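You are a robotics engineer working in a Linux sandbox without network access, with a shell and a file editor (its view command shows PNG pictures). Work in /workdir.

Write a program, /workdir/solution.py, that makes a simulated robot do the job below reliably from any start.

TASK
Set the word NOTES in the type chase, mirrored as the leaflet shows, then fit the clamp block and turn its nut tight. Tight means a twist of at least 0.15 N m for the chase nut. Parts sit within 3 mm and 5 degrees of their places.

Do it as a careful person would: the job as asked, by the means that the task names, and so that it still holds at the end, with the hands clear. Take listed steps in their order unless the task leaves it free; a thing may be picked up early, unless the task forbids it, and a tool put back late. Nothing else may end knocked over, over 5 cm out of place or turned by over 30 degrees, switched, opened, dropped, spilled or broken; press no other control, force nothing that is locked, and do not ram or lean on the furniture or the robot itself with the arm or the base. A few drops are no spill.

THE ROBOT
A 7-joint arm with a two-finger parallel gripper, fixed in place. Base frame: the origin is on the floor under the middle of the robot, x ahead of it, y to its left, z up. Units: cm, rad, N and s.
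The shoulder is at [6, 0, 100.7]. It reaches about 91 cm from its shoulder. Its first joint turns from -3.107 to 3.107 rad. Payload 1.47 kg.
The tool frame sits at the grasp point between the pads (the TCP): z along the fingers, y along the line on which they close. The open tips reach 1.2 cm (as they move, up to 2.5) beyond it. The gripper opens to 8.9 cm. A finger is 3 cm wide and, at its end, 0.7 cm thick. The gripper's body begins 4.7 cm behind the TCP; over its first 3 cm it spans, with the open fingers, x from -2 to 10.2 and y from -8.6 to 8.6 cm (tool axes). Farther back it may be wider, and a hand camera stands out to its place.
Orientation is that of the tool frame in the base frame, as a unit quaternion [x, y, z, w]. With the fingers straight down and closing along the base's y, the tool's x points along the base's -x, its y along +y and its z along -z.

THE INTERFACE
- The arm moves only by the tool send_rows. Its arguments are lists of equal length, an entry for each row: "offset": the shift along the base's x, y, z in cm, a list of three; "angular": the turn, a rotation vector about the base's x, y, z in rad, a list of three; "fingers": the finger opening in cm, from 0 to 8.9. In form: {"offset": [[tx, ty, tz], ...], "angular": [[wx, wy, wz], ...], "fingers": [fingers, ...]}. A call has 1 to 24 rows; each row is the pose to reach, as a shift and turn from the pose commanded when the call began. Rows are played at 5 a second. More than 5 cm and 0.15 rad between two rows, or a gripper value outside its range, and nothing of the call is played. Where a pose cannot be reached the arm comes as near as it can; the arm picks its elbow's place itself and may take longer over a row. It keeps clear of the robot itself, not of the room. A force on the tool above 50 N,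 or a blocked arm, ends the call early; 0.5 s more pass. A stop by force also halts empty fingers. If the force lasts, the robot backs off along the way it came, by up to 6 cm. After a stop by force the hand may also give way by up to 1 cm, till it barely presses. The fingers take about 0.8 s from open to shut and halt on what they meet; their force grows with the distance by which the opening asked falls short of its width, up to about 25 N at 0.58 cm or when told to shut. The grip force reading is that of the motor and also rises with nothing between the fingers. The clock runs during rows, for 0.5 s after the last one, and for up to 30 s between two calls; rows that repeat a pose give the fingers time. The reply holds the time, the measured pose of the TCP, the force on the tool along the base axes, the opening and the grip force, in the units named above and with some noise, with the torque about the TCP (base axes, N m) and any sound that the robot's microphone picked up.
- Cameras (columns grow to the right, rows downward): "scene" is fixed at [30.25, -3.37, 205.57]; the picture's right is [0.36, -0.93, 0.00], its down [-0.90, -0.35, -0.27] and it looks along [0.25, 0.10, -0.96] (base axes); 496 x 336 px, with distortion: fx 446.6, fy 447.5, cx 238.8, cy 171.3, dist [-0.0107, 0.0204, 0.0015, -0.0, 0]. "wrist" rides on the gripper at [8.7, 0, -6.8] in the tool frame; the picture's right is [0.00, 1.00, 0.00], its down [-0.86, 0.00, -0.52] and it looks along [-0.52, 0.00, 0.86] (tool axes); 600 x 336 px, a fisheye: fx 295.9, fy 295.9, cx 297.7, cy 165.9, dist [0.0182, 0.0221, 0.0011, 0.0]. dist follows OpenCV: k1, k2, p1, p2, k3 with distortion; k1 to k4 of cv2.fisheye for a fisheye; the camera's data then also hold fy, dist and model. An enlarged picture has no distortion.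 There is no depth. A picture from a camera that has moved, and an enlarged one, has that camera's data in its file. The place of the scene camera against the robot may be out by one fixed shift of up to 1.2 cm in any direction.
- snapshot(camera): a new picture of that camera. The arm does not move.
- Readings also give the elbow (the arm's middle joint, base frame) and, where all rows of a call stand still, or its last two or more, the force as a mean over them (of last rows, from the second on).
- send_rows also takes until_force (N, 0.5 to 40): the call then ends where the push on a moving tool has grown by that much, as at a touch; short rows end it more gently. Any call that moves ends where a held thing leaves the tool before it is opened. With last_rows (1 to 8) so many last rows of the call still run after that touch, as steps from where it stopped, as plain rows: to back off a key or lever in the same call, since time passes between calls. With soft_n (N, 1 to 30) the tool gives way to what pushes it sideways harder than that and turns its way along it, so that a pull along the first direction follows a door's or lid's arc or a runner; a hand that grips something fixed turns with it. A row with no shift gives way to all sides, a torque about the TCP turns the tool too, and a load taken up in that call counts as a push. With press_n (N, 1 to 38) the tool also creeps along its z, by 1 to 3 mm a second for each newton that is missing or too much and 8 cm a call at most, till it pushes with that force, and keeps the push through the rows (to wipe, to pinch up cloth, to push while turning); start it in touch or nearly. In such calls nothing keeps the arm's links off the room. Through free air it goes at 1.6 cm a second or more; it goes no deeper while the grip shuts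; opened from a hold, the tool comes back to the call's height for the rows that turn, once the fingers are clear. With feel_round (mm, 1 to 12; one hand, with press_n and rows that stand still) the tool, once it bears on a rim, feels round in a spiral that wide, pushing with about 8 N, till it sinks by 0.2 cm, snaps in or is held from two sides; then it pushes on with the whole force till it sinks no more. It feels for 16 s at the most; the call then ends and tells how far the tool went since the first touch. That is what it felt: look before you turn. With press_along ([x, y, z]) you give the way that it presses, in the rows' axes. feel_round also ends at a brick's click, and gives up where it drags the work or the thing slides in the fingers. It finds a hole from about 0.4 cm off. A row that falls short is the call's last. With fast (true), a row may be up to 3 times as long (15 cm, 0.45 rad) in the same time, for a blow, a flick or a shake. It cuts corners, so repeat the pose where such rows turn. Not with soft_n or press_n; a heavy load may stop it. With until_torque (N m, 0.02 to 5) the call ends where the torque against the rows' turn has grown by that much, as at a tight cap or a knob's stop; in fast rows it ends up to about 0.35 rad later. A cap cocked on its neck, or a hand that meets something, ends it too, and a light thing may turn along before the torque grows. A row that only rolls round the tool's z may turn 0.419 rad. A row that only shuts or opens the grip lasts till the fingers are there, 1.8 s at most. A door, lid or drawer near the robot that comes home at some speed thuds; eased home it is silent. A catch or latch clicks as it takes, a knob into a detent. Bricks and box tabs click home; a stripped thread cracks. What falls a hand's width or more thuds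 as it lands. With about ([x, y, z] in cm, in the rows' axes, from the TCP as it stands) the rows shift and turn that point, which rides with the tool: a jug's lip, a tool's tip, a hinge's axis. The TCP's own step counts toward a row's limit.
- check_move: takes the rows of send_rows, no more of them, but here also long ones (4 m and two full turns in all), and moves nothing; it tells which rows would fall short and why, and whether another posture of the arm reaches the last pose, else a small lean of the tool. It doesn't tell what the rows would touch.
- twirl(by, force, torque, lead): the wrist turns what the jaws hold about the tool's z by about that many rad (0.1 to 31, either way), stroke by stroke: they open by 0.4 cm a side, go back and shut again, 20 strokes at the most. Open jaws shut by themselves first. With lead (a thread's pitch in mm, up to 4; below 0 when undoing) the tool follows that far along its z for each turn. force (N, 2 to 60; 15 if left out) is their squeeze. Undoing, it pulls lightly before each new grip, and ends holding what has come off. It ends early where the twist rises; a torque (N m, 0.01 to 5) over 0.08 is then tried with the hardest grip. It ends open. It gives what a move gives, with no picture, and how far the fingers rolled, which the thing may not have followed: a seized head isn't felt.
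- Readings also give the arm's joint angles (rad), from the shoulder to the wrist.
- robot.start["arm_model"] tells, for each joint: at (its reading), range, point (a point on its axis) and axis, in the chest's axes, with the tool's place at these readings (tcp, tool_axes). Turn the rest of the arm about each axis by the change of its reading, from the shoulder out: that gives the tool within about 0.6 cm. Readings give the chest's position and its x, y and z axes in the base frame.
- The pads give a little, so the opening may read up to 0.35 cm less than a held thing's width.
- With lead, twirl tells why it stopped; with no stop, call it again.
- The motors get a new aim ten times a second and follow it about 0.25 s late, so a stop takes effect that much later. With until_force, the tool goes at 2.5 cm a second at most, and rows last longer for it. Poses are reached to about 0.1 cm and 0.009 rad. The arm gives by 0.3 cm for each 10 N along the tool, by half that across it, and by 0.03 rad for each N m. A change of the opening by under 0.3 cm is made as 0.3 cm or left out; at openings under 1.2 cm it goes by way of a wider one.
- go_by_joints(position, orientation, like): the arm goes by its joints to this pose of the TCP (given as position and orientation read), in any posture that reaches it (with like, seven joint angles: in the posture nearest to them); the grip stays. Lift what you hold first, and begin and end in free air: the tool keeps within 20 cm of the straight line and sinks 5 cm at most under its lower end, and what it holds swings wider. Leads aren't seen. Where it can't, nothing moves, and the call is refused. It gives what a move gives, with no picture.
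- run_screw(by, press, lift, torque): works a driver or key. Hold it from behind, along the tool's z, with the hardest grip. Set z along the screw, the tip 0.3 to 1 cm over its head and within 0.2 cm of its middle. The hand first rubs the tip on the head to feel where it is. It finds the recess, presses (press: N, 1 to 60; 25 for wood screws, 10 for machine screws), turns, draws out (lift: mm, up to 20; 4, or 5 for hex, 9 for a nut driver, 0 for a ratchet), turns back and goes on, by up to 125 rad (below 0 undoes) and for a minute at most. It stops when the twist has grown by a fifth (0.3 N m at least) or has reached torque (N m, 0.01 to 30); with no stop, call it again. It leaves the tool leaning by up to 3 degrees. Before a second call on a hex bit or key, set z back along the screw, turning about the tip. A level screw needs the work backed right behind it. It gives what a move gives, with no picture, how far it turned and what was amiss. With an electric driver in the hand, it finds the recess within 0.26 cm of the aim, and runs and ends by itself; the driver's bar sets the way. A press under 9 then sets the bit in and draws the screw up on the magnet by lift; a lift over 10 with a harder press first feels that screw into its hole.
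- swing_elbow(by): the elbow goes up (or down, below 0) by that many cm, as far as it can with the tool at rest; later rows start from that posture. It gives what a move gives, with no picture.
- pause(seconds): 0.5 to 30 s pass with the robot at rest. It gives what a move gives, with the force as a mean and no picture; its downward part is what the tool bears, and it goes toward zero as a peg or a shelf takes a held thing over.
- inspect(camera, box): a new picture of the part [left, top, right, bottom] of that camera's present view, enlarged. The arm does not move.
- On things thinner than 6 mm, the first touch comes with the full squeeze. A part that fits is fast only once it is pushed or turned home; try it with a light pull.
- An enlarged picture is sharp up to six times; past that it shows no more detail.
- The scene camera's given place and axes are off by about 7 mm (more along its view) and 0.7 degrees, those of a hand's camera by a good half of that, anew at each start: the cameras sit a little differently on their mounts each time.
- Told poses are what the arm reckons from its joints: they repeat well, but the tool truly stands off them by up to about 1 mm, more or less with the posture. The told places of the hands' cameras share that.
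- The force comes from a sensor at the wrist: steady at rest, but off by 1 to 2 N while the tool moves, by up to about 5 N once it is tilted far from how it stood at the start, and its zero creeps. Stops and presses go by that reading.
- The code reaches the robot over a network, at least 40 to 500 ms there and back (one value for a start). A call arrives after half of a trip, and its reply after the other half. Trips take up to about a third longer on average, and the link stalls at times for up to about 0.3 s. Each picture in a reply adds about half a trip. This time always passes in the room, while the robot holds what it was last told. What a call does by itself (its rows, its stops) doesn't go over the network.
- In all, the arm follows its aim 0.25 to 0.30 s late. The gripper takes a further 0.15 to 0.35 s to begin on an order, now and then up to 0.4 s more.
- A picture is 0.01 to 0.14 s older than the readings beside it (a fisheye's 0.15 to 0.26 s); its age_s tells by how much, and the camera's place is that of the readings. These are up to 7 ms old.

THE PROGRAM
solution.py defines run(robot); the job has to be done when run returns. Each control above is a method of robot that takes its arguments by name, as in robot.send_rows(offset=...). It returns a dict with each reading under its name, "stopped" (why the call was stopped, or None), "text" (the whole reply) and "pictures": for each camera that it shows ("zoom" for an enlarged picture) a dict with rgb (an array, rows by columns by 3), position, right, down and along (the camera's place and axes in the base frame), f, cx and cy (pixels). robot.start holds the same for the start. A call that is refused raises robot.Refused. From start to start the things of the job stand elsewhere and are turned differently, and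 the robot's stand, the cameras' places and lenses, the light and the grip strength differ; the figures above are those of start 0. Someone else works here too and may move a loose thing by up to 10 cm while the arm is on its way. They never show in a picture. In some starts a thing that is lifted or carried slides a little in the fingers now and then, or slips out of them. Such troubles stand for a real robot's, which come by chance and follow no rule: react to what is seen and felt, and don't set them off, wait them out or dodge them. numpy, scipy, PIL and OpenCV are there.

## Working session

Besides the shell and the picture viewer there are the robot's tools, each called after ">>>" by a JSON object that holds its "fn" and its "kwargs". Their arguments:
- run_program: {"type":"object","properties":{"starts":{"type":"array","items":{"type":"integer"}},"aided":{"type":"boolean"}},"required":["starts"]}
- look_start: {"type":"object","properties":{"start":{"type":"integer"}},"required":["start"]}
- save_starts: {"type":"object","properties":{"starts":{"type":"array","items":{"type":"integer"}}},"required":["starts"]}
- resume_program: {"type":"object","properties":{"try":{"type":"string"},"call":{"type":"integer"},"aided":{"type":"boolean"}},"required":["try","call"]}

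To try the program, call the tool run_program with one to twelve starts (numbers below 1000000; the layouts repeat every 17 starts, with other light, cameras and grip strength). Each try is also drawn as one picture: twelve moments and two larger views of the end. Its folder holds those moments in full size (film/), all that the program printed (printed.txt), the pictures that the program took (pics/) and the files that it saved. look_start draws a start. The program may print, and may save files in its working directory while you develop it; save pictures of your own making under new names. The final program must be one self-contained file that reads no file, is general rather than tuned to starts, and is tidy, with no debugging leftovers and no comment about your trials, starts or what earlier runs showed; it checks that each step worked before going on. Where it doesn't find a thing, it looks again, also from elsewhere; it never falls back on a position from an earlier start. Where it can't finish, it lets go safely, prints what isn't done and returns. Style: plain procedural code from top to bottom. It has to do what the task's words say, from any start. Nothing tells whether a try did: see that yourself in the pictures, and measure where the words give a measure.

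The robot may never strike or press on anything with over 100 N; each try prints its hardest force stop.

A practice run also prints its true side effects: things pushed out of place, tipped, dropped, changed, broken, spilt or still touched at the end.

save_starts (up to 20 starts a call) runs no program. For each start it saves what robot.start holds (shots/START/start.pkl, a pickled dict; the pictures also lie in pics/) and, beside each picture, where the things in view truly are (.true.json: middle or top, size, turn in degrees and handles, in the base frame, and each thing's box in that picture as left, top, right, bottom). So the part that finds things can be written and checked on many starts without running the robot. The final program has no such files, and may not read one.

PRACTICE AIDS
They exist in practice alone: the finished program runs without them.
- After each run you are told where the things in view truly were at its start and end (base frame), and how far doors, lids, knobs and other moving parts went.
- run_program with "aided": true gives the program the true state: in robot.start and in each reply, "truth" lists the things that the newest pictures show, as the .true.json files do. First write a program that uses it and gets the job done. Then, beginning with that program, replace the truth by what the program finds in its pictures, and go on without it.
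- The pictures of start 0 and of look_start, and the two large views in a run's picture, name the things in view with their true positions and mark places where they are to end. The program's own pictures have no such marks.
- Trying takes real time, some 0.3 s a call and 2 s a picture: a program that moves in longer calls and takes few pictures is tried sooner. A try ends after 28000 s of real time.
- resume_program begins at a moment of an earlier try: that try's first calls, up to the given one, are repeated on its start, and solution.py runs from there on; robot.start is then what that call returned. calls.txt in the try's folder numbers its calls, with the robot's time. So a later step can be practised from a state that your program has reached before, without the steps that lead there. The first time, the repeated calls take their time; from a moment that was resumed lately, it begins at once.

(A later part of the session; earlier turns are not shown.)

```bash
cd /workdir && cat src/d_motion.py
```

```text
# ---------------------------------------------------------------- moving

def note(job, reply):
    job.reply = reply
    job.hand = frame(reply["position"], Rotation.from_quat(reply["orientation"]).as_rotvec())
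    job.width = reply["grip_width"]


def outward(job, place):
    """The level direction from the shoulder to a place."""
    return unit(np.array([*(place[:2] - job.shoulder[:2]), 0]))


def bearing(job, place):
    return np.arctan2(*outward(job, place)[1::-1])


def last_joint(job, hand):
    """About where the arm's last joint stands at this pose; it cannot pass half a turn."""
    return wrap(bearing(job, hand[:3, 3]) - yaw_of(hand) - np.pi)


def stretch(job, hand):
    """How far from the shoulder the wrist has to be for this pose of the hand."""
    away = apply(inv(hand), job.shoulder) + (0, 0, WRIST_BEHIND)
    return np.hypot(norm(away[:2]) - WRIST_ASIDE, away[2])


def within_reach(job, hand):
    """The pose, leaned outward about the finger tips as far as the arm needs to get there."""
    pivot = apply(hand, (0, 0, TIP))
    for lean in np.arange(0, 1.0, 0.01):
        pose = leaned(hand, pivot, lean * np.cross(outward(job, pivot), UP))
        if stretch(job, pose) < ARM_REACH:
            break
    return pose


def things(job, but=None):
    """Every part whose place is known, with its pose."""
    poses = {**job.places, **{part: job.places[CHASE] @ seat for part, seat in job.seated.items()}}
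    return [(part, pose) for part, pose in poses.items() if part is not but]


def leaflet_room(job, points):
    """How far the points stay from the leaflet and from the space behind it."""
    if job.leaflet is None:
        return np.inf
    depth, side, height = apply(inv(job.leaflet), points).T
    before = height * np.sin(LEAFLET_LEAN) - depth * np.cos(LEAFLET_LEAN)
    return np.max([before, abs(side) - job.leaflet_half, height - LEAFLET_HEIGHT], 0).min() - 0.7


def room(job, hand, opening, but=None):
    """How far the hand would be from the nearest thing, at this pose and opening."""
    points = apply(hand, hand_points(opening))
    low = points[points[:, 2] < job.table + 8]
    least = min(leaflet_room(job, points), points[:, 2].min() - job.table)
    for part, pose in things(job, but) if len(low) else ():
        local, boxes = apply(inv(pose), low)[:, None], np.array(part.boxes)
        least = min(least, norm(np.maximum(boxes[:, 0::2] - local, local - boxes[:, 1::2]).clip(0), axis=2).min())
    return least


def possible(job, hand, opening, but=None, margin=0.1):
    """Whether the arm can take this pose with the hand and the wrist clear of everything."""
    pointing_out = hand[:3, 2] @ outward(job, hand[:3, 3])
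    wrist_height = apply(hand, (0, 0, -WRIST_BEHIND))[2] - job.table - WRIST_ASIDE * max(pointing_out, 0)
    return (stretch(job, hand) < ARM_REACH + 0.3 and abs(last_joint(job, hand)) < 2.85
            and pointing_out > -0.45 and wrist_height > 11
            and not any(np.less(gap(hand, missed), (7, 0.2)).all() for missed in job.out_of_reach)
            and room(job, hand, opening, but) > margin)


def path(job, start, goal, step=3.0):
    """Poses on the straight way to the goal, the hand turning the way round that its last joint allows."""
    turn = wrap(yaw_of(goal) - yaw_of(start))
    if abs(turn) > 0.3:
        swing = wrap(bearing(job, goal[:3, 3]) - bearing(job, start[:3, 3]))
        turn = swing + last_joint(job, start) - last_joint(job, goal)
    lean = turn_of(inv(start) @ flat((0, 0, 0), -turn) @ goal)
    shift = goal[:3, 3] - start[:3, 3]
    count = int(max(1, np.ceil(norm(shift) / step), np.ceil((abs(turn) + norm(lean)) / 0.14)))
    return [shifted(leaned(start, start[:3, 3], s * turn * UP) @ frame(turn=s * lean), s * shift)
            for s in np.arange(1, count + 1) / count]


def check_hold(job, hand_before):
    """Raises Slipped if the part is gone from the fingers, with hints at where it may have fallen."""
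    told = "left the tool" in (job.reply["stopped"] or "")
    if job.held and (told or job.width < 0.9):
        hands = [job.hand] if told or gap(job.hand, hand_before)[0] < 6 else [hand_before, job.hand]
        job.hints[job.held] = [apply(hand @ job.in_hand, job.held.middle) for hand in hands]
        job.held = None
        raise Slipped


def play(job, poses, **feel):
    """Sends the poses as rows. Tells whether the hand got to the last one."""
    for sent in range(0, len(poses), 24):
        rows, before = poses[sent:sent + 24], job.hand
        note(job, job.robot.send_rows(offset=[(row[:3, 3] - job.aim[:3, 3]).tolist() for row in rows],
                                      angular=[turn_of(row @ inv(job.aim)).tolist() for row in rows],
                                      fingers=[float(job.opening)] * len(rows), **feel))
        distance, angle = gap(rows[-1], job.hand)
        arrived = not job.reply["stopped"] and distance < 0.5 and angle < 0.04
        job.aim = rows[-1] if arrived else job.hand
        check_hold(job, before)
        if not arrived:
            return False
    return True


def move(job, goal, step=3.0, **feel):
    return play(job, path(job, job.aim, goal, step) + [goal] * 2, **feel)


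def rise(job, height):
    return move(job, within_reach(job, shifted(job.aim, height * UP)), 1.0)


def set_fingers(job, opening):
    job.opening = opening
    play(job, [job.aim] * 3)


def tidy_elbow(job):
    """Swings the elbow back up if it has wandered to one side."""
    wrist = apply(job.hand, (0, 0, -WRIST_BEHIND))
    if abs(np.cross(outward(job, wrist), UP) @ (job.reply["elbow"] - job.shoulder)) > 7:
        note(job, job.robot.swing_elbow(by=25))


def carry_height(job):
    tops = [apply(pose, corners(box))[:, 2].max() for part, pose in things(job) for box in part.boxes]
    return max([job.table + CARRY_HEIGHT - 0.8] + tops) + 0.8


def glide(job, goal):
    """Goes to the goal over everything on the table and round the leaflet."""
    points = hand_points(max(job.opening, job.width))
    if job.held:
        points = np.vstack([points, apply(job.in_hand, job.held.points[::10])])
    height = carry_height(job)

    def raised(hand, drawn_in=0.0):
        lift = max(0, height - apply(hand, points)[:, 2].min())
        return within_reach(job, shifted(hand, lift * UP - drawn_in * outward(job, hand[:3, 3])))

    for drawn_in in (0, 8, 16, 24):
        stops = [job.aim, raised(job.aim), raised(job.aim, drawn_in), raised(goal, drawn_in), raised(goal)]
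        way = [pose for a, b in zip(stops, stops[1:]) if sum(gap(a, b)) > 0.02 for pose in path(job, a, b)]
        if all(leaflet_room(job, apply(pose, points)) > -0.3 for pose in way):
            break
    if not play(job, way + stops[-1:] * 2):
        return False
    tidy_elbow(job)
    return gap(job.aim, goal)[0] < 0.05 or move(job, goal, 0.8, until_force=6)


def is_high(job, hand):
    return hand[2, 3] > job.table + HUB_HEIGHT - 2


def hub(job, hand):
    """The pose in free air, high over the near part of the table, from which the arm goes out to this one."""
    beyond = norm(hand[:2, 3] - job.shoulder[:2]) - HUB_RADIUS
    if is_high(job, hand):
        return shifted(hand, -max(beyond, 0) * outward(job, hand[:3, 3]))
    place = hand[:3, 3] - beyond * outward(job, hand[:3, 3])
    return hand_at((*place[:2], job.table + HUB_HEIGHT), yaw_of(hand))


def go_by_joints(job, goal):
    """Goes through free air to the goal, in the posture with the elbow up, if the arm can."""
    before, like = job.hand, [bearing(job, goal[:3, 3]), 0, 0, 1.9, 0, 1, last_joint(job, goal)]
    try:
        note(job, job.robot.go_by_joints(position=goal[:3, 3].tolist(), like=like,
                                         orientation=Rotation.from_matrix(goal[:3, :3]).as_quat().tolist()))
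    except job.robot.Refused:
        return
    job.aim = job.hand if job.reply["stopped"] else goal
    check_hold(job, before)


def travel(job, goal):
    """Goes to the goal, taking a new posture where the upper arm could roll over. Tells whether it got there."""
    _, arm_lean, arm_roll = job.reply["joint angles"][:3]
    for new_posture in (is_high(job, goal) or arm_lean < 0.1 or abs(arm_roll) > 0.9, True):
        if new_posture:
            glide(job, hub(job, job.aim))
            if is_high(job, job.hand):
                go_by_joints(job, hub(job, goal))
        if glide(job, goal):
            return True
        if job.reply["stopped"]:
            return False
    job.out_of_reach.append(goal)
    return False


# ---------------------------------------------------------------- looking

def take_picture(job, points=None):
    """A picture of the hand camera, enlarged on the points if any are given."""
    if points is None:
        data = job.robot.snapshot(camera="wrist")["pictures"]["wrist"]
    else:
        job.lens.eye = job.hand @ MOUNT @ job.correction
        pixels, size = project(job.lens, points), np.array(job.lens.tone.shape[1::-1])
        low = np.floor(pixels.min(0)).clip(0, size - 30)
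        high = np.ceil(pixels.max(0)).clip(low + 30, size)
        data = job.robot.inspect(camera="wrist", box=[int(v) for v in (*low, *high)])["pictures"]["zoom"]
    picture = as_picture(data, job.correction)
    picture.shades = [(finger_boxes(job.width, 0.15) + [(-3, 4.2, -7, 7, -12, -4.7)], picture.hand)]
    if job.held:
        picture.held = [(job.held, picture.hand @ job.in_hand)]
    return picture


def around(part, pose, margin):
    """The corners of a box round a part."""
    return apply(pose, corners(np.stack([part.points.min(0) - margin, part.points.max(0) + margin], 1).ravel()))


def side_views(job, points, yaws, count):
    """Close pictures of the points, with the hand at the first of these headings that the arm can take."""
    pictures = []
    for yaw in yaws:
        hand = hand_at((0, 0, 0), yaw)
        hand = within_reach(job, shifted(hand, points.mean(0) - apply(hand @ MOUNT, (0, 0, 20))))
        if len(pictures) < count and possible(job, hand, job.opening) and travel(job, hand):
            pictures.append(take_picture(job, points))
    return pictures


def calibrate(job):
    """Finds how the hand camera sits on its mount from where it sees the fingers. Tells whether it could."""
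    set_fingers(job, 4.5)
    fingers = finger_model(job.width)
    picture = take_picture(job, apply(job.hand, corners((-1.8, 1.8, -3.5, 3.5, -1, 2.7))))
    picture.shades = []
    nominal = picture.hand @ frame((0, 0, tip_of(job.width)))
    guesses = [(fingers, nominal @ frame((0, 0, z))) for z in (-0.6, -0.3, 0, 0.3, 0.6)]
    seen = slide(guesses, picture, 0.9, 0.06, axes=nominal[:3, :2].T)[0][1]
    share, seen = fit(fingers, seen, picture, (1, 1, 1, 0.02, 0, 0.02), (), (0.15, 0.1, 0.07, 0.05, 0.035, 0.035))
    job.correction = inv(picture.told) @ nominal @ inv(seen) @ picture.eye
    set_fingers(job, 8.9)
    return share > 0.85
```

```bash
cd /workdir && cat src/e_search.py
```

```text
# ---------------------------------------------------------------- finding things

def top_view(picture, middle, span, cell):
    """The picture laid out on a level square: its points, their log colours, and which are seen."""
    line = np.arange(-span, span, cell)
    ground = middle + np.dstack([*np.meshgrid(line, line), np.zeros((len(line),) * 2)])
    colour = cv2.remap(picture.rgb, project(picture, ground).astype(np.float32), None, cv2.INTER_LINEAR)
    seen = in_sight(picture, ground.reshape(-1, 3)).reshape(ground.shape[:2])
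    return ground, np.log(colour.astype(np.float32) + 4), seen


def table_height(pictures):
    """The height at which two pictures taken from different places show the same pattern."""
    def likeness(height):
        middle = np.array([*pictures[0].eye[:2, 3], height])
        _, colours, seen = zip(*(top_view(picture, middle, 30, 0.5) for picture in pictures))
        both = cv2.erode(np.uint8(seen[0] & seen[1]), np.ones((9, 9))) > 0
        a, b = (np.tanh(30 * (cv2.GaussianBlur(c, (0, 0), 1) - cv2.GaussianBlur(c, (0, 0), 3)))[both, 1]
                for c in colours)
        return (a * b).sum() / (both.sum() + 500)
    rough = max(pictures[0].eye[2, 3] - np.arange(25, 65, 0.7), key=likeness)
    return max(rough + np.arange(-0.6, 0.7, 0.15), key=likeness)


def table_map(job, picture):
    """A top view sorted by warmth of colour: brass is warmer than the wood, steel and paper are colder."""
    ground, colour, seen = top_view(picture, np.array([*job.middle, job.table + 0.3]), 70, CELL)
    seen &= norm(ground[..., :2] - picture.eye[:2, 3], axis=2) < 1.3 * (picture.eye[2, 3] - job.table)
    seen = ndimage.binary_erosion(seen, iterations=4)
    warmth = cv2.blur(colour[..., 0] - colour[..., 2], (3, 3))
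    level = np.percentile(warmth[seen], 80)
    wood = seen & (abs(warmth - level) < 0.3)
    local = cv2.medianBlur(np.uint8(np.clip(np.where(wood, warmth, level) * 150, 0, 255)), 31) / 150
    cold = seen & (warmth < local - 0.4)
    light = colour[..., 1] > np.median(colour[..., 1][wood]) - 0.2
    return SimpleNamespace(ground=ground, seen=seen, wood=wood, excess=(warmth - local) * seen, cold=cold,
                           paper=cold & light, among_wood=ndimage.uniform_filter(wood * 1.0, round(11 / CELL)) > 0.3)


def patches(mask, smallest, largest):
    """The connected patches of a map's mask whose area in square cm lies in this range, largest first."""
    _, labels, stats, _ = cv2.connectedComponentsWithStats(np.uint8(ndimage.binary_opening(mask, np.ones((3, 3)))))
    areas = stats[:, cv2.CC_STAT_AREA] * CELL ** 2
    return [labels == k for k in np.argsort(-areas) if k > 0 and smallest < areas[k] < largest]


def add_to_map(job, view):
    """Adds a view to the map of the table, and reads the leaflet's lower front edge off that map."""
    job.ground = view.ground
    job.paper = job.paper | view.paper
    job.wood = job.wood | ndimage.binary_erosion(view.wood, iterations=2)
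    best = 0
    for patch in patches(job.paper & ~job.wood, 40, np.inf):
        outline = cv2.convexHull(np.float32(view.ground[patch][:, :2]))
        outline = cv2.approxPolyDP(outline, 0.6, True)[:, 0]
        for a, b in zip(outline, np.roll(outline, -1, axis=0)):
            middle, length = (a + b) / 2, norm(b - a)
            inward = np.array([a[1] - b[1], b[0] - a[0]]) / (length + 1e-9)
            merit = length * (inward @ outward(job, middle)[:2]) ** 3
            column, row = np.round((middle - 2 * inward - view.ground[0, 0, :2]) / CELL).astype(int) % len(patch)
            if length > 20 and merit > best and job.wood[row, column]:
                best = merit
                job.leaflet = flat((*middle, job.table), np.arctan2(inward[1], inward[0]))
                job.leaflet_half = max(length / 2, LEAFLET_WIDTH - length / 2)


def uncovered(view, picture, known):
    """The cells of a map that none of these things covers."""
    bare = in_sight(picture, view.ground.reshape(-1, 3), known + picture.held)
    return ndimage.binary_erosion(bare.reshape(view.seen.shape), iterations=3)


def brass_spots(job, view, picture):
    """The places of small things warmer in colour than the wood and not yet recognised, strongest first."""
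    known = [(part, pose) for part, pose in things(job) if part in BRASS and (part in job.sure or part in job.seated)]
    strength = ndimage.uniform_filter(view.excess.clip(0, 0.7) * uncovered(view, picture, known), round(2.2 / CELL))
    strength = ndimage.gaussian_filter(strength, 0.4 / CELL)
    peaks = (strength == ndimage.maximum_filter(strength, round(3.2 / CELL))) & (strength > 0.1) & view.among_wood
    peaks &= norm(view.ground[..., :2] - picture.eye[:2, 3], axis=2) < 0.9 * (picture.eye[2, 3] - job.table)
    return list(view.ground[peaks][np.argsort(-strength[peaks])])


def steel_spots(view, mask, smallest, largest):
    """The places of the patches of this size that lie on the table and wholly in view."""
    rim = ~ndimage.binary_erosion(view.seen)
    return [view.ground[patch].mean(0) for patch in patches(mask, smallest, largest)
            if view.among_wood[patch].mean() > 0.5 and not rim[patch].any()]


def turned(part, pose, pivot, count):
    return [(part, leaned(pose, pivot, yaw * UP)) for yaw in np.arange(count) * 2 * np.pi / count]


def loose(job, parts):
    return [part for part in parts if part not in job.seated and part is not job.held]


def note_place(job, part, pose, share):
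    """Keeps where a part has been seen, and forgets whatever was believed to stand there."""
    for other, was in list(job.places.items()):
        if other in RESTS and norm(apply(was, other.middle) - apply(pose, part.middle)) < 1:
            del job.places[other]
            job.sure.pop(other, None)
    job.places[part], job.sure[part] = pose, share


def lose(job, part):
    """Gives up a part's place; the loose parts round it have to be recognised anew."""
    if part in job.places:
        job.hints[part] = [apply(job.places[part], part.middle)]
    if part is not CHASE:
        job.places.pop(part, None)
    for doubted in (part, *RESTS):
        job.sure.pop(doubted, None)


def recognise(job, place, parts):
    """Enlarges the view of a place and notes which of these parts stands upright there, if any."""
    reach = max(part.radius for part in parts)
    picture = take_picture(job, place + corners((-reach - 3, reach + 3, -reach - 3, reach + 3, 0, 2)))
    pose = frame((*place[:2], job.table + (0.25 if reach < 2 else 0)))
    guesses = [guess for part in parts
               for guess in turned(part, pose, place, 1 if part is NUT else 40 if reach < 2 else 90)]
    span, step = (2.4, 0.2) if CHASE in parts else (1.6, 0.13) if BLOCK in parts else (1.1, 0.12)
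    share, part, pose = best_fit(guesses, picture, span, step, picture.held)
    needed = 0.55 if part is CHASE else np.interp(norm(picture.eye[:3, 3] - place), (30, 45), (0.75, 0.6))
    if share > max(needed, job.sure.get(part, 0)):
        note_place(job, part, pose, share)


def lookout(job, heading, radius, height=15):
    """A pose of the hand over the table, with its camera looking down from this height over the shoulder."""
    hand = hand_at((0, 0, 0), heading + np.pi, 0.66)
    camera = job.shoulder + (radius * np.cos(heading), radius * np.sin(heading), height)
    return shifted(hand, camera - (hand @ MOUNT)[:3, 3])


def next_lookout(job):
    azimuth, radius = LOOKOUTS[job.lookouts % len(LOOKOUTS)]
    job.lookouts += 1
    return lookout(job, bearing(job, job.middle) + azimuth, radius)


def lookout_over(job, place):
    for radius in np.arange(max(norm(place[:2] - job.shoulder[:2]) - 3, 34), 30, -3):
        hand = lookout(job, bearing(job, place), radius, job.table + 28 - job.shoulder[2])
        if possible(job, hand, 8.9, margin=1):
            break
    return hand


def survey(job, hand):
    """Looks over the table from this pose and notes what it recognises. Gives the other spots of brass and steel."""
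    if not job.held:
        job.opening = 8.9
    travel(job, hand)
    picture = take_picture(job)
    view = table_map(job, picture)
    add_to_map(job, view)
    for place in steel_spots(view, view.cold, 50, 260):
        if CHASE not in job.sure:
            recognise(job, place, [CHASE])
    chase = [(part, pose) for part, pose in things(job) if part is CHASE]
    steel = steel_spots(view, view.cold & uncovered(view, picture, chase), 4, 40)
    for place in steel:
        if loose(job, [BLOCK]) and BLOCK not in job.sure:
            recognise(job, place, [BLOCK])
    tried = []
    for _ in range(2):
        for place in brass_spots(job, view, picture):
            if loose(job, BRASS) and all(norm(place - other) > 0.7 for other in tried):
                recognise(job, place, loose(job, BRASS))
                tried.append(place)
    return brass_spots(job, view, picture), steel, picture


def any_way_up(job, part, place, ways, pictures):
    """The best pose that the pictures give for a part near this place, from these ways for it to lie."""
    others = [(other, pose) for other, pose in things(job, part) if other is not TRAY]
    on_chase = (abs(apply(inv(job.places[CHASE]), place)[:2]) < (11, 5)).all()
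    levels = (0.4, 2.6, 4.4) if on_chase else (0.25,)
    span, step, count = (3.2, 0.2, 64) if part is BLOCK else (2.4, 0.15, 32)
    guesses = [guess for level in levels for way in ways
               for guess in turned(part, shifted(way, (*place[:2], job.table + level)), place, count)]

    def free(pose):
        middle = apply(pose, part.middle)
        return (lowest(part, pose) > job.table - 0.7
                and all(norm(apply(was, other.middle) - middle) > 1.1 for other, was in others if other in RESTS))

    for picture in pictures:
        explain(picture, others)
    results = [(-np.inf, 0.0, guesses[0][1])]
    for picture, other_picture in zip(pictures, pictures[1:] + pictures[:1]):
        for pose in [pose for _, pose in slide(guesses, picture, span, step, picture.held) if free(pose)][:4]:
            pose = climb(part, pose, picture)
            ray = sight_line(picture, part, pose)
            axes = np.array([ray, 0.07 * unit(np.cross(ray, sight_line(other_picture, part, pose)))])
            pose = slide([(part, pose)], other_picture, 3.0, 0.08, axes=axes)[0][1]
            results.append(judge(part, climb(part, pose, other_picture, (0.06, 0.06), 0), pictures, others))
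    pose = max(results, key=first)[2]
    turns = [] if part is BLOCK else [(np.pi, 0, 0)] if part is NUT else Rotation.create_group("O").as_rotvec()
    for turn in turns:
        results.append(judge(part, pose @ leaned(np.eye(4), part.middle, turn), pictures, others))
    return max((result for result in results if free(result[2])), key=first, default=results[0])[1:]


def examine(job, part, place):
    """Looks at a place from three sides for a part that may have fallen over or lean on something."""
    reach = part.radius + 3.5
    points = np.array([*place[:2], job.table]) + corners((-reach, reach, -reach, reach, 0, 4))
    job.opening = 8.9
    pictures = side_views(job, points, bearing(job, place) + np.pi + np.array([2.1, 0, -2.1, -1.2, 1.2]), 3)
    if len(pictures) < 2:
        return
    aslant = [lying(part, np.radians(turn)) @ flat((0, 0, 0), yaw) for turn in ((45, 0, 0), (90, 45, 0), (135, 0, 0))
              for yaw in np.arange(1 if part is NUT else 4) * np.pi / 2]
    share, pose = any_way_up(job, part, place, [rest for _, rest in RESTS[part]], pictures)
    if share < 0.75:
        share, pose = max((share, pose), any_way_up(job, part, place, aslant, pictures), key=first)
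    if share > 0.55:
        level = nearest_rest(part, pose)[1]
        note_place(job, part, level if gap(level, pose)[1] < 0.1 else pose, share)


def search(job, part):
    """Finds a part: first round the places where it was last, then from one lookout after another."""
    kind = 1 if part is BLOCK else 0
    for hint in job.hints.pop(part, []):
        if part not in job.sure:
            spots = survey(job, lookout_over(job, hint))[kind]
            for place in [spot for spot in spots if norm(spot[:2] - hint[:2]) < 15][:3] + [hint]:
                if part not in job.sure and part is not CHASE:
                    examine(job, part, place)
    spots = []
    for _ in LOOKOUTS:
        if part not in job.sure:
            found = survey(job, next_lookout(job))[kind]
            spots += [spot for spot in found[:2] if all(norm(spot - other) > 3 for other in spots)]
    for place in spots:
        if part not in job.sure and part is not CHASE and table_margin(job, place) > 1:
            examine(job, part, place)
    if part not in job.sure:
        raise Stuck("the " + part.name + " is nowhere to be seen")


def table_margin(job, places):
    """How far these places lie from the edge of the table, as far as it has been seen."""
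    top = ndimage.binary_fill_holes(ndimage.binary_closing(job.wood, iterations=6))
    cells = np.round((np.asarray(places)[..., :2] - job.ground[0, 0, :2]) / CELL).astype(int).clip(0, len(top) - 1)
    return CELL * ndimage.distance_transform_edt(top)[cells[..., 1], cells[..., 0]]


def measure_chase(job):
    """Fixes the chase's pose from two close views. As it stands level, they also show the camera's pitch."""
    for _ in range(4):
        search(job, CHASE)
        chase, others = job.places[CHASE], [(part, pose) for part, pose in things(job, CHASE) if part is not TRAY]
        yaws = yaw_of(chase) + np.array([0.8, -0.8, 2.4, -2.4, 0, 3.1])
        pictures = side_views(job, around(CHASE, chase, 1.0), yaws, 2)
        guesses = [(CHASE, chase @ flat((0, 0, z), yaw)) for z in (-0.5, 0, 0.5) for yaw in (-0.02, 0, 0.02)]
        fits = [best_fit(guesses, picture, 0.8, 0.08, others + picture.held, 2) for picture in pictures]
        seen = [(picture, pose) for picture, (share, _, pose) in zip(pictures, fits) if share > 0.6]
        if seen:
            break
        lose(job, CHASE)
    else:
        raise Stuck("the chase cannot be made out")
    tilts, shown = [], []
    for picture, pose in seen:
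        tilted = fit(CHASE, pose, picture, (0.3, 0.3, 0.3, 0.03, 0.03, 0.03), others + picture.held)[1]
        tilts.append(turn_of(inv(pose) @ tilted)[1])
        shown.append(pose[:3, 1] @ picture.hand[:3, 1])
    pitch = np.dot(tilts, shown) / (np.dot(shown, shown) + 0.05)
    job.correction = inv(MOUNT) @ leaned(MOUNT @ job.correction, (0, 0, TIP - 0.5), (0, -pitch, 0))
    poses = []
    for picture, pose in seen:
        before, picture.eye = picture.eye, picture.told @ job.correction
        pose = picture.eye @ inv(before) @ pose
        poses.append(fit(CHASE, flat(pose[:3, 3], yaw_of(pose)), picture, (0.3, 0.3, 0.3, 0, 0, 0.02),
                         others + picture.held, (0.2, 0.12, 0.08, 0.05, 0.035, 0.035))[1])
    job.places[CHASE] = mean_pose(poses)
    job.table = job.places[CHASE][2, 3]
    if TRAY in job.places:
        job.places[TRAY][2, 3] = job.table


def find_tray(job, pictures):
    """The types stand in the tray, all turned the same way; its rim is looked for round them."""
    poses = [job.places[part] for part in TYPES.values() if part in job.places]
    up = sum(job.places[TYPES[letter]][:3, 1] for letter in "TE")
    yaw = np.median([wrap(2 * (yaw_of(pose) - np.arctan2(-up[0], up[1]))) / 2 for pose in poses])
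    guess = flat((*np.mean([pose[:2, 3] for pose in poses], 0), job.table), np.arctan2(-up[0], up[1]) + yaw)
    picture = max(pictures, key=lambda picture: in_sight(picture, apply(guess, TRAY.points)).sum())
    share, _, pose = best_fit([(TRAY, guess @ flat((0, 0, 0), turn)) for turn in (-0.02, 0, 0.02)], picture, 2.5, 0.2)
    job.places[TRAY] = at_level(picture, TRAY, pose, job.table) if share > 0.6 else guess


def look_around(job):
    """Takes the hand over the table, finds the table's height and then everything on it."""
    rise(job, job.shoulder[2] + 12 - job.aim[2, 3])
    heading = bearing(job, job.middle)
    travel(job, lookout(job, heading, 50))
    calibrated = calibrate(job)
    pictures = [take_picture(job)]
    move(job, lookout(job, heading, 36))
    if not calibrated:
        calibrate(job)
    job.table = table_height(pictures + [take_picture(job)]) - 0.4
    pictures = [survey(job, next_lookout(job))[2] for _ in range(3)]
    for part in (CHASE, *SEATS):
        search(job, part)
    find_tray(job, pictures)
    measure_chase(job)
```

```bash
cd /workdir && cat src/f_work.py
```

```text
# ---------------------------------------------------------------- taking a part and putting it down

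def between_pads(part, in_hand):
    """A part's pose in the hand once the pads have squared it up and centred it."""
    if part is NUT:
        in_hand = in_hand @ flat((0, 0, 0), np.arctan2(-in_hand[1, 0], in_hand[1, 1]))
    across = max([*in_hand[:3, :3].T, *-in_hand[:3, :3].T], key=lambda axis: axis[1])
    middle = apply(in_hand, part.middle)
    return shifted(leaned(in_hand, middle, np.cross(across, (0, 1, 0))), (0, -middle[1], 0))


def best_rest(part, in_hand, tip_room):
    """How a part held like this is best put down: the turns that it then still needs, and that way to lie."""
    for turns, rest in RESTS[part]:
        hand = rest @ inv(in_hand)
        if hand[2, 2] < -0.39 and abs(hand[2, 1]) < 0.2 and apply(hand, HAND_CORNERS)[:, 2].min() > tip_room:
            return turns, rest
    return np.inf, max((rest for _, rest in RESTS[part]), key=lambda rest: -(rest @ inv(in_hand))[2, 2])


def seating_grips(job, part, pose):
    """Poses of the hand, each with the part's width, in which it can take the part straight to its seat."""
    chase = job.places[CHASE]
    if part is NUT:
        yaws = yaw_of(chase) + np.array(sorted(np.arange(-3, 3.1, 0.25), key=abs))
        hands = [hand_at(apply(pose, (0, 0, NUT_GRIP)), yaw) for yaw in yaws]
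    else:
        place = (part.boxes[0][0] + 1.75, 0, TIP + (1.4 if part is BLOCK else 1.3))
        hands = [pose @ hand_at(place, yaw) for yaw in (0, np.pi)]
        hands = [hand for hand in hands if possible(job, chase @ SEATS[part] @ inv(pose) @ hand, 2, part, 0.02)]
    return [(hand, 2 * part.boxes[0][3] + (0.28 if part is NUT else 0)) for hand in
            (within_reach(job, hand) for hand in hands) if lean_of(hand) < 0.065 and upright(pose)]


def other_grips(job, part, pose):
    """Every other way to take the part by two opposite faces, those first that help most to stand it up."""
    low, high = np.array(part.boxes[0][0::2]), np.array(part.boxes[0][1::2])
    shifts = [frame((aside, 0, depth - TIP))
              for aside, depth in product(np.arange(-2.1, 2.2, 0.3), np.arange(-0.9, 1.1, 0.15))]
    middle, floor, grips = apply(pose, part.middle), lowest(part, pose), []
    if part is NUT:
        sides = [(pose @ flat((0, 0, 0), spin), 1) for spin in np.arange(16) * np.pi / 16]
    else:
        sides = [(pose, axis) for axis in range(3)]
    for (spun, axis), sign, tilt in product(sides, (1, -1), TILTS):
        x, y, z = sign * spun[:3, axis]
        if abs(z) > (0.2 if part is NUT else 0.6):
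            continue
        centred = hand_at(middle, np.arctan2(-x, y)) @ frame(turn=(-np.arcsin(z), 0, 0)) @ frame(turn=(0, tilt, 0))
        for hand in centred @ shifts if stretch(job, centred) < ARM_REACH + 3 else ():
            pad = apply(inv(spun) @ hand, PAD)
            touched = pad[((pad > low) & (pad < high)).all(1)]
            area = len(touched) * PAD_CELL ** 2
            if area > 0.2 and apply(hand, HAND_CORNERS)[:, 2].min() > floor + 0.25:
                cost = (20 * best_rest(part, inv(hand) @ spun, 0.1)[0] + 2 / min(area, 2) + 0.7 * abs(tilt)
                        + 3 * abs(z) + norm(touched.mean(0) - part.middle))
                grips.append((cost, hand, high[axis] - low[axis] + (0.28 if part is NUT else 0)))
    return [grip[1:] for grip in sorted(grips, key=first) if grip[0] < np.inf]


def plan_grip(job, part):
    """The pose of the hand and the opening for taking the part."""
    for find_grips in (seating_grips, other_grips):
        grips = find_grips(job, part, job.places[part])
        for (spare, margin), (hand, width) in product(((1.1, 0.15), (0.5, 0.04)), grips):
            if possible(job, hand, width + spare, margin=margin):
                return hand, width + spare
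    raise Stuck("there is no room to take the " + part.name)


def look_closely(job, part):
    """Checks that the part is where it was seen, and fixes its pose."""
    pose, others = job.places[part], [(other, was) for other, was in things(job, part) if other is not TRAY]
    middle = apply(pose, part.middle)
    picture = take_picture(job, around(part, pose, 1.4))
    if part in TYPES.values() and upright(pose):
        guesses = [guess for rival in loose(job, TYPES.values()) for guess in turned(rival, pose, middle, 4)]
    else:
        guesses = [(part, leaned(pose, middle, yaw * UP)) for yaw in (0, -0.04, 0.04, -0.08, 0.08)]
    share, found, seen = best_fit(guesses, picture, 0.8, 0.07, others)
    if part is NUT:
        flipped = seen @ leaned(np.eye(4), NUT.middle, (np.pi, 0, 0))
        _, share, seen = max((judge(NUT, way, [picture], others) for way in (seen, flipped)), key=first)
    if found is not part or share < (0.7 if part in TYPES.values() and upright(pose) else 0.55):
        return False
    level = job.table + TRAY_FLOOR * (abs(apply(inv(job.places[TRAY]), middle)[:2]) < (10.5, 7)).all()
    if gap(seen, at_level(picture, part, seen, level))[0] < 0.35:
        seen = at_level(picture, part, seen, level)
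    if part in TWO_WAY_TYPES and upright(pose) and seen[:3, 1] @ job.letters_up < 0:
        seen = seen @ flat((0, 0, 0), np.pi)
    job.places[part] = seen
    return True


def look_in_hand(job, picture=None):
    """Sees how the part lies between the fingers. Tells whether that could be made out."""
    part = job.held
    if picture is None:
        picture = take_picture(job, around(part, job.hand @ job.in_hand, 1.4))
    hand, expected = picture.hand, picture.hand @ job.in_hand
    along_part = abs(job.in_hand[:3, :3].T)
    slack = np.r_[along_part @ (0.1, 0.1, 0.002), along_part @ (0.05, 0.001, 0.05)]
    share, pose = fit(part, expected, picture, slack)
    merit, pads = share, apply(hand, (0, 0, TIP - 0.4))
    starts = []
    for turns in ([0], np.arange(-0.6, 0.61, 0.05)):
        guesses = [(part, leaned(expected, pads, turn * hand[:3, 1])) for turn in turns]
        starts += slide(guesses, picture, 1.2, 0.06, axes=hand[:3, :3].T[::2])[:3]
    for _, guess in starts:
        slid_share, slid = fit(part, guess, picture, (0.2, 0.2, 0.2, 0.06, 0.06, 0.06))
        distance, angle = gap(slid, expected)
        slid_merit = slid_share - 0.04 - 0.1 * min(distance + 2 * angle, 1.5)
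        if slid_merit > merit:
            merit, share, pose = slid_merit, slid_share, slid
    if share > 0.6:
        job.in_hand = inv(hand) @ pose
        picture.held = [(part, pose)]
    return share > 0.6


def pick_up(job, part):
    """Checks the part's place from close by and lifts it. Tells whether it is in the hand."""
    planned, opening = plan_grip(job, part)
    job.opening = opening + 1
    hovers = [within_reach(job, shifted(planned, height * UP)) for height in (2.6, 4, 6)]
    if not travel(job, next((hover for hover in hovers if possible(job, hover, job.opening, margin=0.6)), hovers[-1])):
        return False
    if not look_closely(job, part):
        print("The", part.name, "is not where it was seen.")
        lose(job, part)
        return False
    hand, opening = plan_grip(job, part)
    job.opening = opening
    if gap(planned, hand)[1] > 0.3 and not travel(job, within_reach(job, shifted(hand, 2.6 * UP))):
        return False
    move(job, within_reach(job, shifted(hand, (job.aim[2, 3] - hand[2, 3]) * UP)))
    if not move(job, hand, 0.4, until_force=4):
        if not job.reply["stopped"]:
            job.out_of_reach.append(hand)
        elif gap(job.hand, hand)[0] < 0.35:
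            rise(job, 0.15)
    if gap(job.hand, hand)[0] < 0.5:
        set_fingers(job, 0)
    if not (job.opening == 0 and job.width > 0.9):
        print("The fingers did not get the", part.name + ".")
        set_fingers(job, opening)
        rise(job, 4)
        lose(job, part)
        return False
    job.held, job.in_hand = part, between_pads(part, inv(job.hand) @ job.places.pop(part))
    job.sure.pop(part)
    rise(job, 2.5)
    return True


def let_go(job):
    job.held = None
    set_fingers(job, job.width + 1.0)


def free_spots(job):
    """Places on the bare table with room round them and in easy reach, best first."""
    places = job.ground[::8, ::8].reshape(-1, 3) * (1, 1, 0) + job.table * UP
    clearance = np.min([norm((places - pose[:3, 3])[:, :2], axis=1) - part.radius for part, pose in things(job)], 0)
    off_reach = (abs(norm(places[:, :2] - job.shoulder[:2], axis=1) - 50) - 6).clip(0)
    way = norm(places[:, :2] - job.hand[:2, 3], axis=1)
    merit = clearance.clip(max=13) + table_margin(job, places).clip(max=12) - 0.5 * off_reach - 0.15 * way
    fit_for_use = (clearance > 4) & (table_margin(job, places) > 4)
    return places[fit_for_use][np.argsort(-merit[fit_for_use])]


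def put_down(job):
    """Puts the part on the bare table, as upright as this grip allows and turned so that the next grip is easy."""
    part = job.held
    rest = best_rest(part, job.in_hand, -0.25)[1]
    pivot_axis = (rest @ inv(job.in_hand))[:3, 1] if abs(rest[2, 2]) > 0.95 else np.cross(rest[:3, 2], UP)
    tried = []
    for spot, flip in product(free_spots(job), (0, np.pi)):
        pose = flat(spot, bearing(job, spot) - np.arctan2(pivot_axis[1], pivot_axis[0]) + flip) @ rest
        hand = pose @ inv(job.in_hand)
        if len(tried) == 3 or any(norm(spot - other) < 8 for other in tried):
            continue
        if possible(job, shifted(hand, 2 * UP), job.width + 1, margin=1):
            tried.append(spot)
            if travel(job, shifted(hand, 1.0 * UP)):
                move(job, shifted(hand, -0.8 * UP), 0.15, until_force=3)
            if job.reply["stopped"] and gap(job.hand, hand)[0] < 1.5:
                note_place(job, part, pose, 1)
                job.letters_up = pose[:3, 1]
                let_go(job)
                rise(job, 2.5)
                return
    raise Stuck("there is no free place for the " + part.name)


# ---------------------------------------------------------------- putting it into the chase

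def nut_heading(job):
    """The hand's heading along the chase that leaves the last joint more room to turn."""
    chase = job.places[CHASE]
    return min(yaw_of(chase) + np.array([0, np.pi]), key=lambda yaw: (
        abs(last_joint(job, hand_at(chase[:3, 3], yaw))) + 0.8 * (1 - np.cos(yaw - yaw_of(chase)))))


def seat_pose(job, x, y, z):
    """The pose of the hand that holds the part this far from its seat."""
    seat = job.places[CHASE] @ SEATS[job.held] @ frame((x, y, z))
    hand = seat @ inv(job.in_hand)
    return leaned(hand, seat[:3, 3], (nut_heading(job) - yaw_of(hand)) * UP) if job.held is NUT else hand


def can_seat(job):
    """Whether the part lies in the hand so that it can be let go at its seat, or just short of it."""
    hand = seat_pose(job, 0.1, 0, 0.2)
    return hand[2, 2] < -0.985 and possible(job, hand, job.width, margin=0.02)


def from_seat(job):
    """Where the part in the hand is, along the chase's axes and from its seat."""
    return (inv(job.places[CHASE] @ SEATS[job.held]) @ job.hand @ job.in_hand)[:3, 3]


def chase_in_picture(job, picture):
    """Checks that the chase is where it was, and trims its pose to this view."""
    chase = job.places[CHASE]
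    others = [(part, pose) for part, pose in things(job, CHASE) if part is not TRAY] + picture.held
    slid = slide([(CHASE, chase)], picture, 0.6, 0.06, others)[0][1]
    share, seen = max((fit(CHASE, start, picture, (0.05, 0.1, 0.003, 0, 0, 0.005), others) for start in (chase, slid)),
                      key=first)
    if share > 0.55:
        job.places[CHASE] = seen
    return share > 0.55


def hover_over_seat(job, lead):
    """Brings the part over its seat and sees it and the chase in one picture. Tells whether all is fit to go on."""
    for _ in range(3):
        seat = job.places[CHASE] @ SEATS[job.held]
        if not travel(job, seat_pose(job, lead, 0, carry_height(job) - seat[2, 3])):
            return False
        picture = take_picture(job, apply(seat, corners((-4.5, 4, -3.2, 3.2, -1, 5.5))))
        if not look_in_hand(job, picture):
            return False
        if chase_in_picture(job, picture):
            return can_seat(job)
        print("The chase is not where it was seen.")
        lose(job, CHASE)
        measure_chase(job)
    return False


def push_home(job):
    """Slides a type along the channel until it meets the end or the type before it."""
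    rise(job, 0.06)
    for _ in range(3):
        move(job, shifted(job.aim, -(from_seat(job)[0] + 0.45) * job.places[CHASE][:3, 0]), 0.06, until_force=2.5)
        if from_seat(job)[0] < 0.12:
            break


def feel_for_word(job):
    """Brings the block's face against the last type, which tells how the block lies in the hand along the chase."""
    touched = not move(job, shifted(job.aim, -1.4 * job.places[CHASE][:3, 0]), 0.06, until_force=2.5)
    error = from_seat(job)[0] + BLOCK_PLAY
    if touched and abs(error) < 0.4:
        job.in_hand = job.in_hand @ frame((-error, 0, 0))


def insert(job):
    """Lowers the part onto its seat, trying round it where it does not go in. Tells whether it got there."""
    part = job.held
    if part in TYPES.values():
        lead, mouth, deep_enough = 0.3, CHANNEL_TOP, 0.5
        offsets = [(0.3, y) for y in (0, 0.1, -0.1, 0.2, -0.2)] + [(0.9, y) for y in (0, 0.12, -0.12)]
    else:
        lead, mouth, deep_enough = (0.0, STUD_TOP, 0.3) if part is NUT else (0.7, STUD_TOP, 0.7)
        offsets = sorted(product(0.11 * np.arange(-2, 3), repeat=2), key=norm)[:21]
    if not hover_over_seat(job, lead):
        return False
    start, above = from_seat(job)[2], mouth + 0.55 - SEATS[part][2, 3]
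    if not move(job, seat_pose(job, lead, 0, above), 0.3, until_force=4):
        above = from_seat(job)[2] + 0.3
        rise(job, 0.3)
    job.aim = job.hand  # the rows that follow then make up for what the arm falls short
    if part is BLOCK:
        feel_for_word(job)
    for x, y in offsets:
        move(job, seat_pose(job, x, y, above), 0.3)
        move(job, seat_pose(job, x, y, -0.6), 0.12, until_force=4)
        if from_seat(job)[2] < deep_enough:
            if part in TYPES.values():
                push_home(job)
            return True
        rise(job, above - from_seat(job)[2])
    rise(job, start - above)
    return False


def off_seat(part, offset):
    """Whether a part that lies off its seat by this much is out of place."""
    turn = 0 if part is NUT else abs(wrap(yaw_of(offset) * 2) / 2 if part in TWO_WAY_TYPES else yaw_of(offset))
    return norm(offset[:2, 3]) > 0.22 or abs(offset[2, 3]) > 0.45 or turn > 0.06 or not upright(offset)


def seen_at_seat(job, part, seat, picture):
    """The part's pose if the picture shows it at this seat of the chase, else None."""
    others = [(other, pose) for other, pose in things(job, part) if other is not TRAY]
    pose = slide([(part, job.places[CHASE] @ seat)], picture, 0.5, 0.06, others)[0][1]
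    share, pose = fit(part, pose, picture, (0.2, 0.2, 0.02, 0, 0, 0 if part is NUT else 0.05), others)
    return pose if share > 0.55 and not off_seat(part, inv(job.places[CHASE] @ seat) @ pose) else None


def look_again(job, part):
    """Looks for a part that does not show at its seat, first there and from all sides."""
    place = apply(job.places[CHASE] @ SEATS[part], part.middle)
    lose(job, part)
    examine(job, part, place)
    if part not in job.sure:
        job.hints[part] = [place]


def leave_at_seat(job):
    """Lets go of the part and checks that it has stayed at its seat."""
    part = job.held
    let_go(job)
    rise(job, 3.0)
    picture = take_picture(job, around(part, job.places[CHASE] @ SEATS[part], 2.5))
    chase_in_picture(job, picture)
    pose = seen_at_seat(job, part, SEATS[part], picture)
    if pose is None:
        look_again(job, part)
    else:
        note_place(job, part, pose, 1)


def set_part(job, part):
    """Gets one part to its seat, wherever and however it lies."""
    job.letters_up = job.places[TRAY][:3, 1]
    for _ in range(24):
        try:
            if CHASE not in job.sure:
                measure_chase(job)
            search(job, part)
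            if not off_seat(part, inv(job.places[CHASE] @ SEATS[part]) @ job.places[part]):
                job.seated[part] = inv(job.places[CHASE]) @ job.places.pop(part)
                return
            if not pick_up(job, part):
                continue
            if not (look_in_hand(job) and can_seat(job)):
                put_down(job)
            elif insert(job):
                leave_at_seat(job)
            else:
                print("The", part.name, "did not go in; it is taken anew.")
                put_down(job)
                measure_chase(job)
        except Slipped:
            print("The", part.name, "has slipped out of the fingers.")
            set_fingers(job, 3)
            lose(job, part)
    raise Stuck("the " + part.name + " would not go in")


def misplaced(job):
    """The parts that have been set but that a new look at the chase does not show at their seats."""
    measure_chase(job)
    chase = job.places[CHASE]
    pictures = side_views(job, around(CHASE, chase, 1.0), yaw_of(chase) + np.array([0, 3.1, 0.8, -0.8]), 2)
    return [part for part, seat in job.seated.items()
            if all(seen_at_seat(job, part, seat, picture) is None for picture in pictures)]


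def set_word(job):
    """Sets the types from the closed end of the chase on, and sets anew any that a look at the row finds amiss."""
    for _ in range(3):
        for part in SEATS:
            if part in TYPES.values() and part not in job.seated:
                set_part(job, part)
        amiss = misplaced(job)
        if not amiss:
            return
        for part in amiss:
            del job.seated[part]
            look_again(job, part)
    raise Stuck("the types do not stay in their places")


# ---------------------------------------------------------------- the nut

def on_nut(nut, roll, further=0.0):
    """The pose of the hand round the nut, rolled clockwise and as far down as the nut has been turned."""
    return nut.top @ frame((0, 0, NUT_PITCH * min((nut.turned + further) / (2 * np.pi), 7)), (0, 0, roll))


def free_roll(job, nut, sign):
    """How far the hand can roll this way round the nut."""
    rolls = sign * np.arange(0, 1.6, 0.04)
    blocked = [not possible(job, shifted(on_nut(nut, roll), -0.6 * UP), 3.0, NUT, 0.05) for roll in rolls[1:]]
    return rolls[(blocked + [True]).index(True)]


def roll_back(job, nut):
    """Opens the fingers and rolls back by a whole number of the nut's eight flats."""
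    back = nut.roll - (nut.roll - nut.first) // (np.pi / 4) * (np.pi / 4)
    set_fingers(job, 3.0)
    play(job, [on_nut(nut, roll) for roll in np.linspace(nut.roll, back, 9)[1:]] + [on_nut(nut, back)] * 2)
    nut.roll = back


def roll_on(job, nut, roll, **feel):
    """Turns the nut on until the hand has this roll. Tells whether it got there."""
    rolls = np.linspace(nut.roll, roll, int((roll - nut.roll) / 0.2) + 2)[1:]
    arrived = play(job, [on_nut(nut, roll, roll - nut.roll) for roll in rolls], **feel)
    reached = wrap(yaw_of(nut.top) - yaw_of(job.aim))
    nut.roll, nut.turned = reached, nut.turned + reached - nut.roll
    return arrived


def grip_nut(job):
    set_fingers(job, 0)
    if job.width < 2:
        raise Stuck("the nut has come off the stud")


def tighten(job, nut):
    """Turns on in short rolls until the twist is ample or pries the fingers open. Gives the greatest twist."""
    roll_back(job, nut)
    at_rest, twist = job.reply["moment"][2], 0.0
    grip_nut(job)
    across_flats = job.width
    while twist < TWIST_ENOUGH and job.width < across_flats + 0.09 and nut.roll + 0.19 < nut.last:
        if not roll_on(job, nut, nut.roll + 0.19):
            break
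        twist, across_flats = max(twist, job.reply["moment"][2] - at_rest), min(across_flats, job.width)
    return twist


def turn_nut_tight(job):
    """Runs the nut down in strokes and tightens it. Gives the twist that it took."""
    stud = job.places[CHASE] @ flat((*job.seated[NUT][:2, 3], SEATS[NUT][2, 3]), 0)
    nut = SimpleNamespace(top=hand_at(apply(stud, (0, 0, NUT_GRIP)), nut_heading(job)), roll=0.0, turned=0.0)
    nut.first, nut.last = free_roll(job, nut, -1), free_roll(job, nut, 1)
    job.opening, twist, tightenings = 3.4, 0.0, 0
    if not (travel(job, shifted(nut.top, 3 * UP)) and move(job, nut.top, 0.4, until_force=4)):
        raise Stuck("the fingers cannot get round the nut")
    while nut.turned < 10 * 2 * np.pi and twist < TIGHT + 0.04 and tightenings < 4:
        roll_back(job, nut)
        grip_nut(job)
        if not roll_on(job, nut, nut.last, until_torque=0.1):
            twist, tightenings = max(twist, tighten(job, nut)), tightenings + 1
    let_go(job)
    rise(job, 4)
    job.seated[NUT] = frame((STUD_X, 0, SEATS[BLOCK][2, 3] + TONGUE_TOP))
    return twist


# ---------------------------------------------------------------- the job

def stand_clear(job):
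    """Puts down what is still in the hand and lifts the hand away from the work."""
    try:
        if job.held:
            put_down(job)
    except (Stuck, Slipped, job.robot.Refused):
        move(job, shifted(job.aim, (job.table - job.aim[2, 3]) * UP), 0.5, until_force=3)
    if job.opening == 0:
        let_go(job)
    rise(job, max(job.table + 20 - job.aim[2, 3], 0))


def begin(robot):
    job = SimpleNamespace(robot=robot, opening=8.9, held=None, in_hand=None, places={}, sure={}, hints={}, seated={},
                          lens=as_picture(robot.start["pictures"]["wrist"]), correction=np.eye(4), lookouts=0,
                          shoulder=np.add(robot.start["chest position"], robot.start["arm_model"]["point"][1]),
                          leaflet=None, paper=False, wood=False, out_of_reach=[])
    note(job, robot.start)
    job.aim = job.hand
    job.table = job.shoulder[2] - 25
    eye, along = (np.array(robot.start["pictures"]["scene"][key]) for key in ("position", "along"))
    job.middle = (eye + along * (job.table - eye[2]) / along[2])[:2]
    return job


def run(robot):
    job, twist = begin(robot), 0.0
    try:
        look_around(job)
        set_word(job)
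        set_part(job, BLOCK)
        set_part(job, NUT)
        twist = turn_nut_tight(job)
        for part in misplaced(job):
            del job.seated[part]
    except (Stuck, Slipped, robot.Refused) as trouble:
        print("Stopped:", trouble)
    stand_clear(job)
    left = [f"the {part.name} is not in its place" for part in SEATS if part not in job.seated]
    if twist < TIGHT:
        left.append("the nut is not tight")
    print("Not done: " + "; ".join(left) if left else f"{WORD} is set and clamped; the nut took {twist:.2f} N m.")
```

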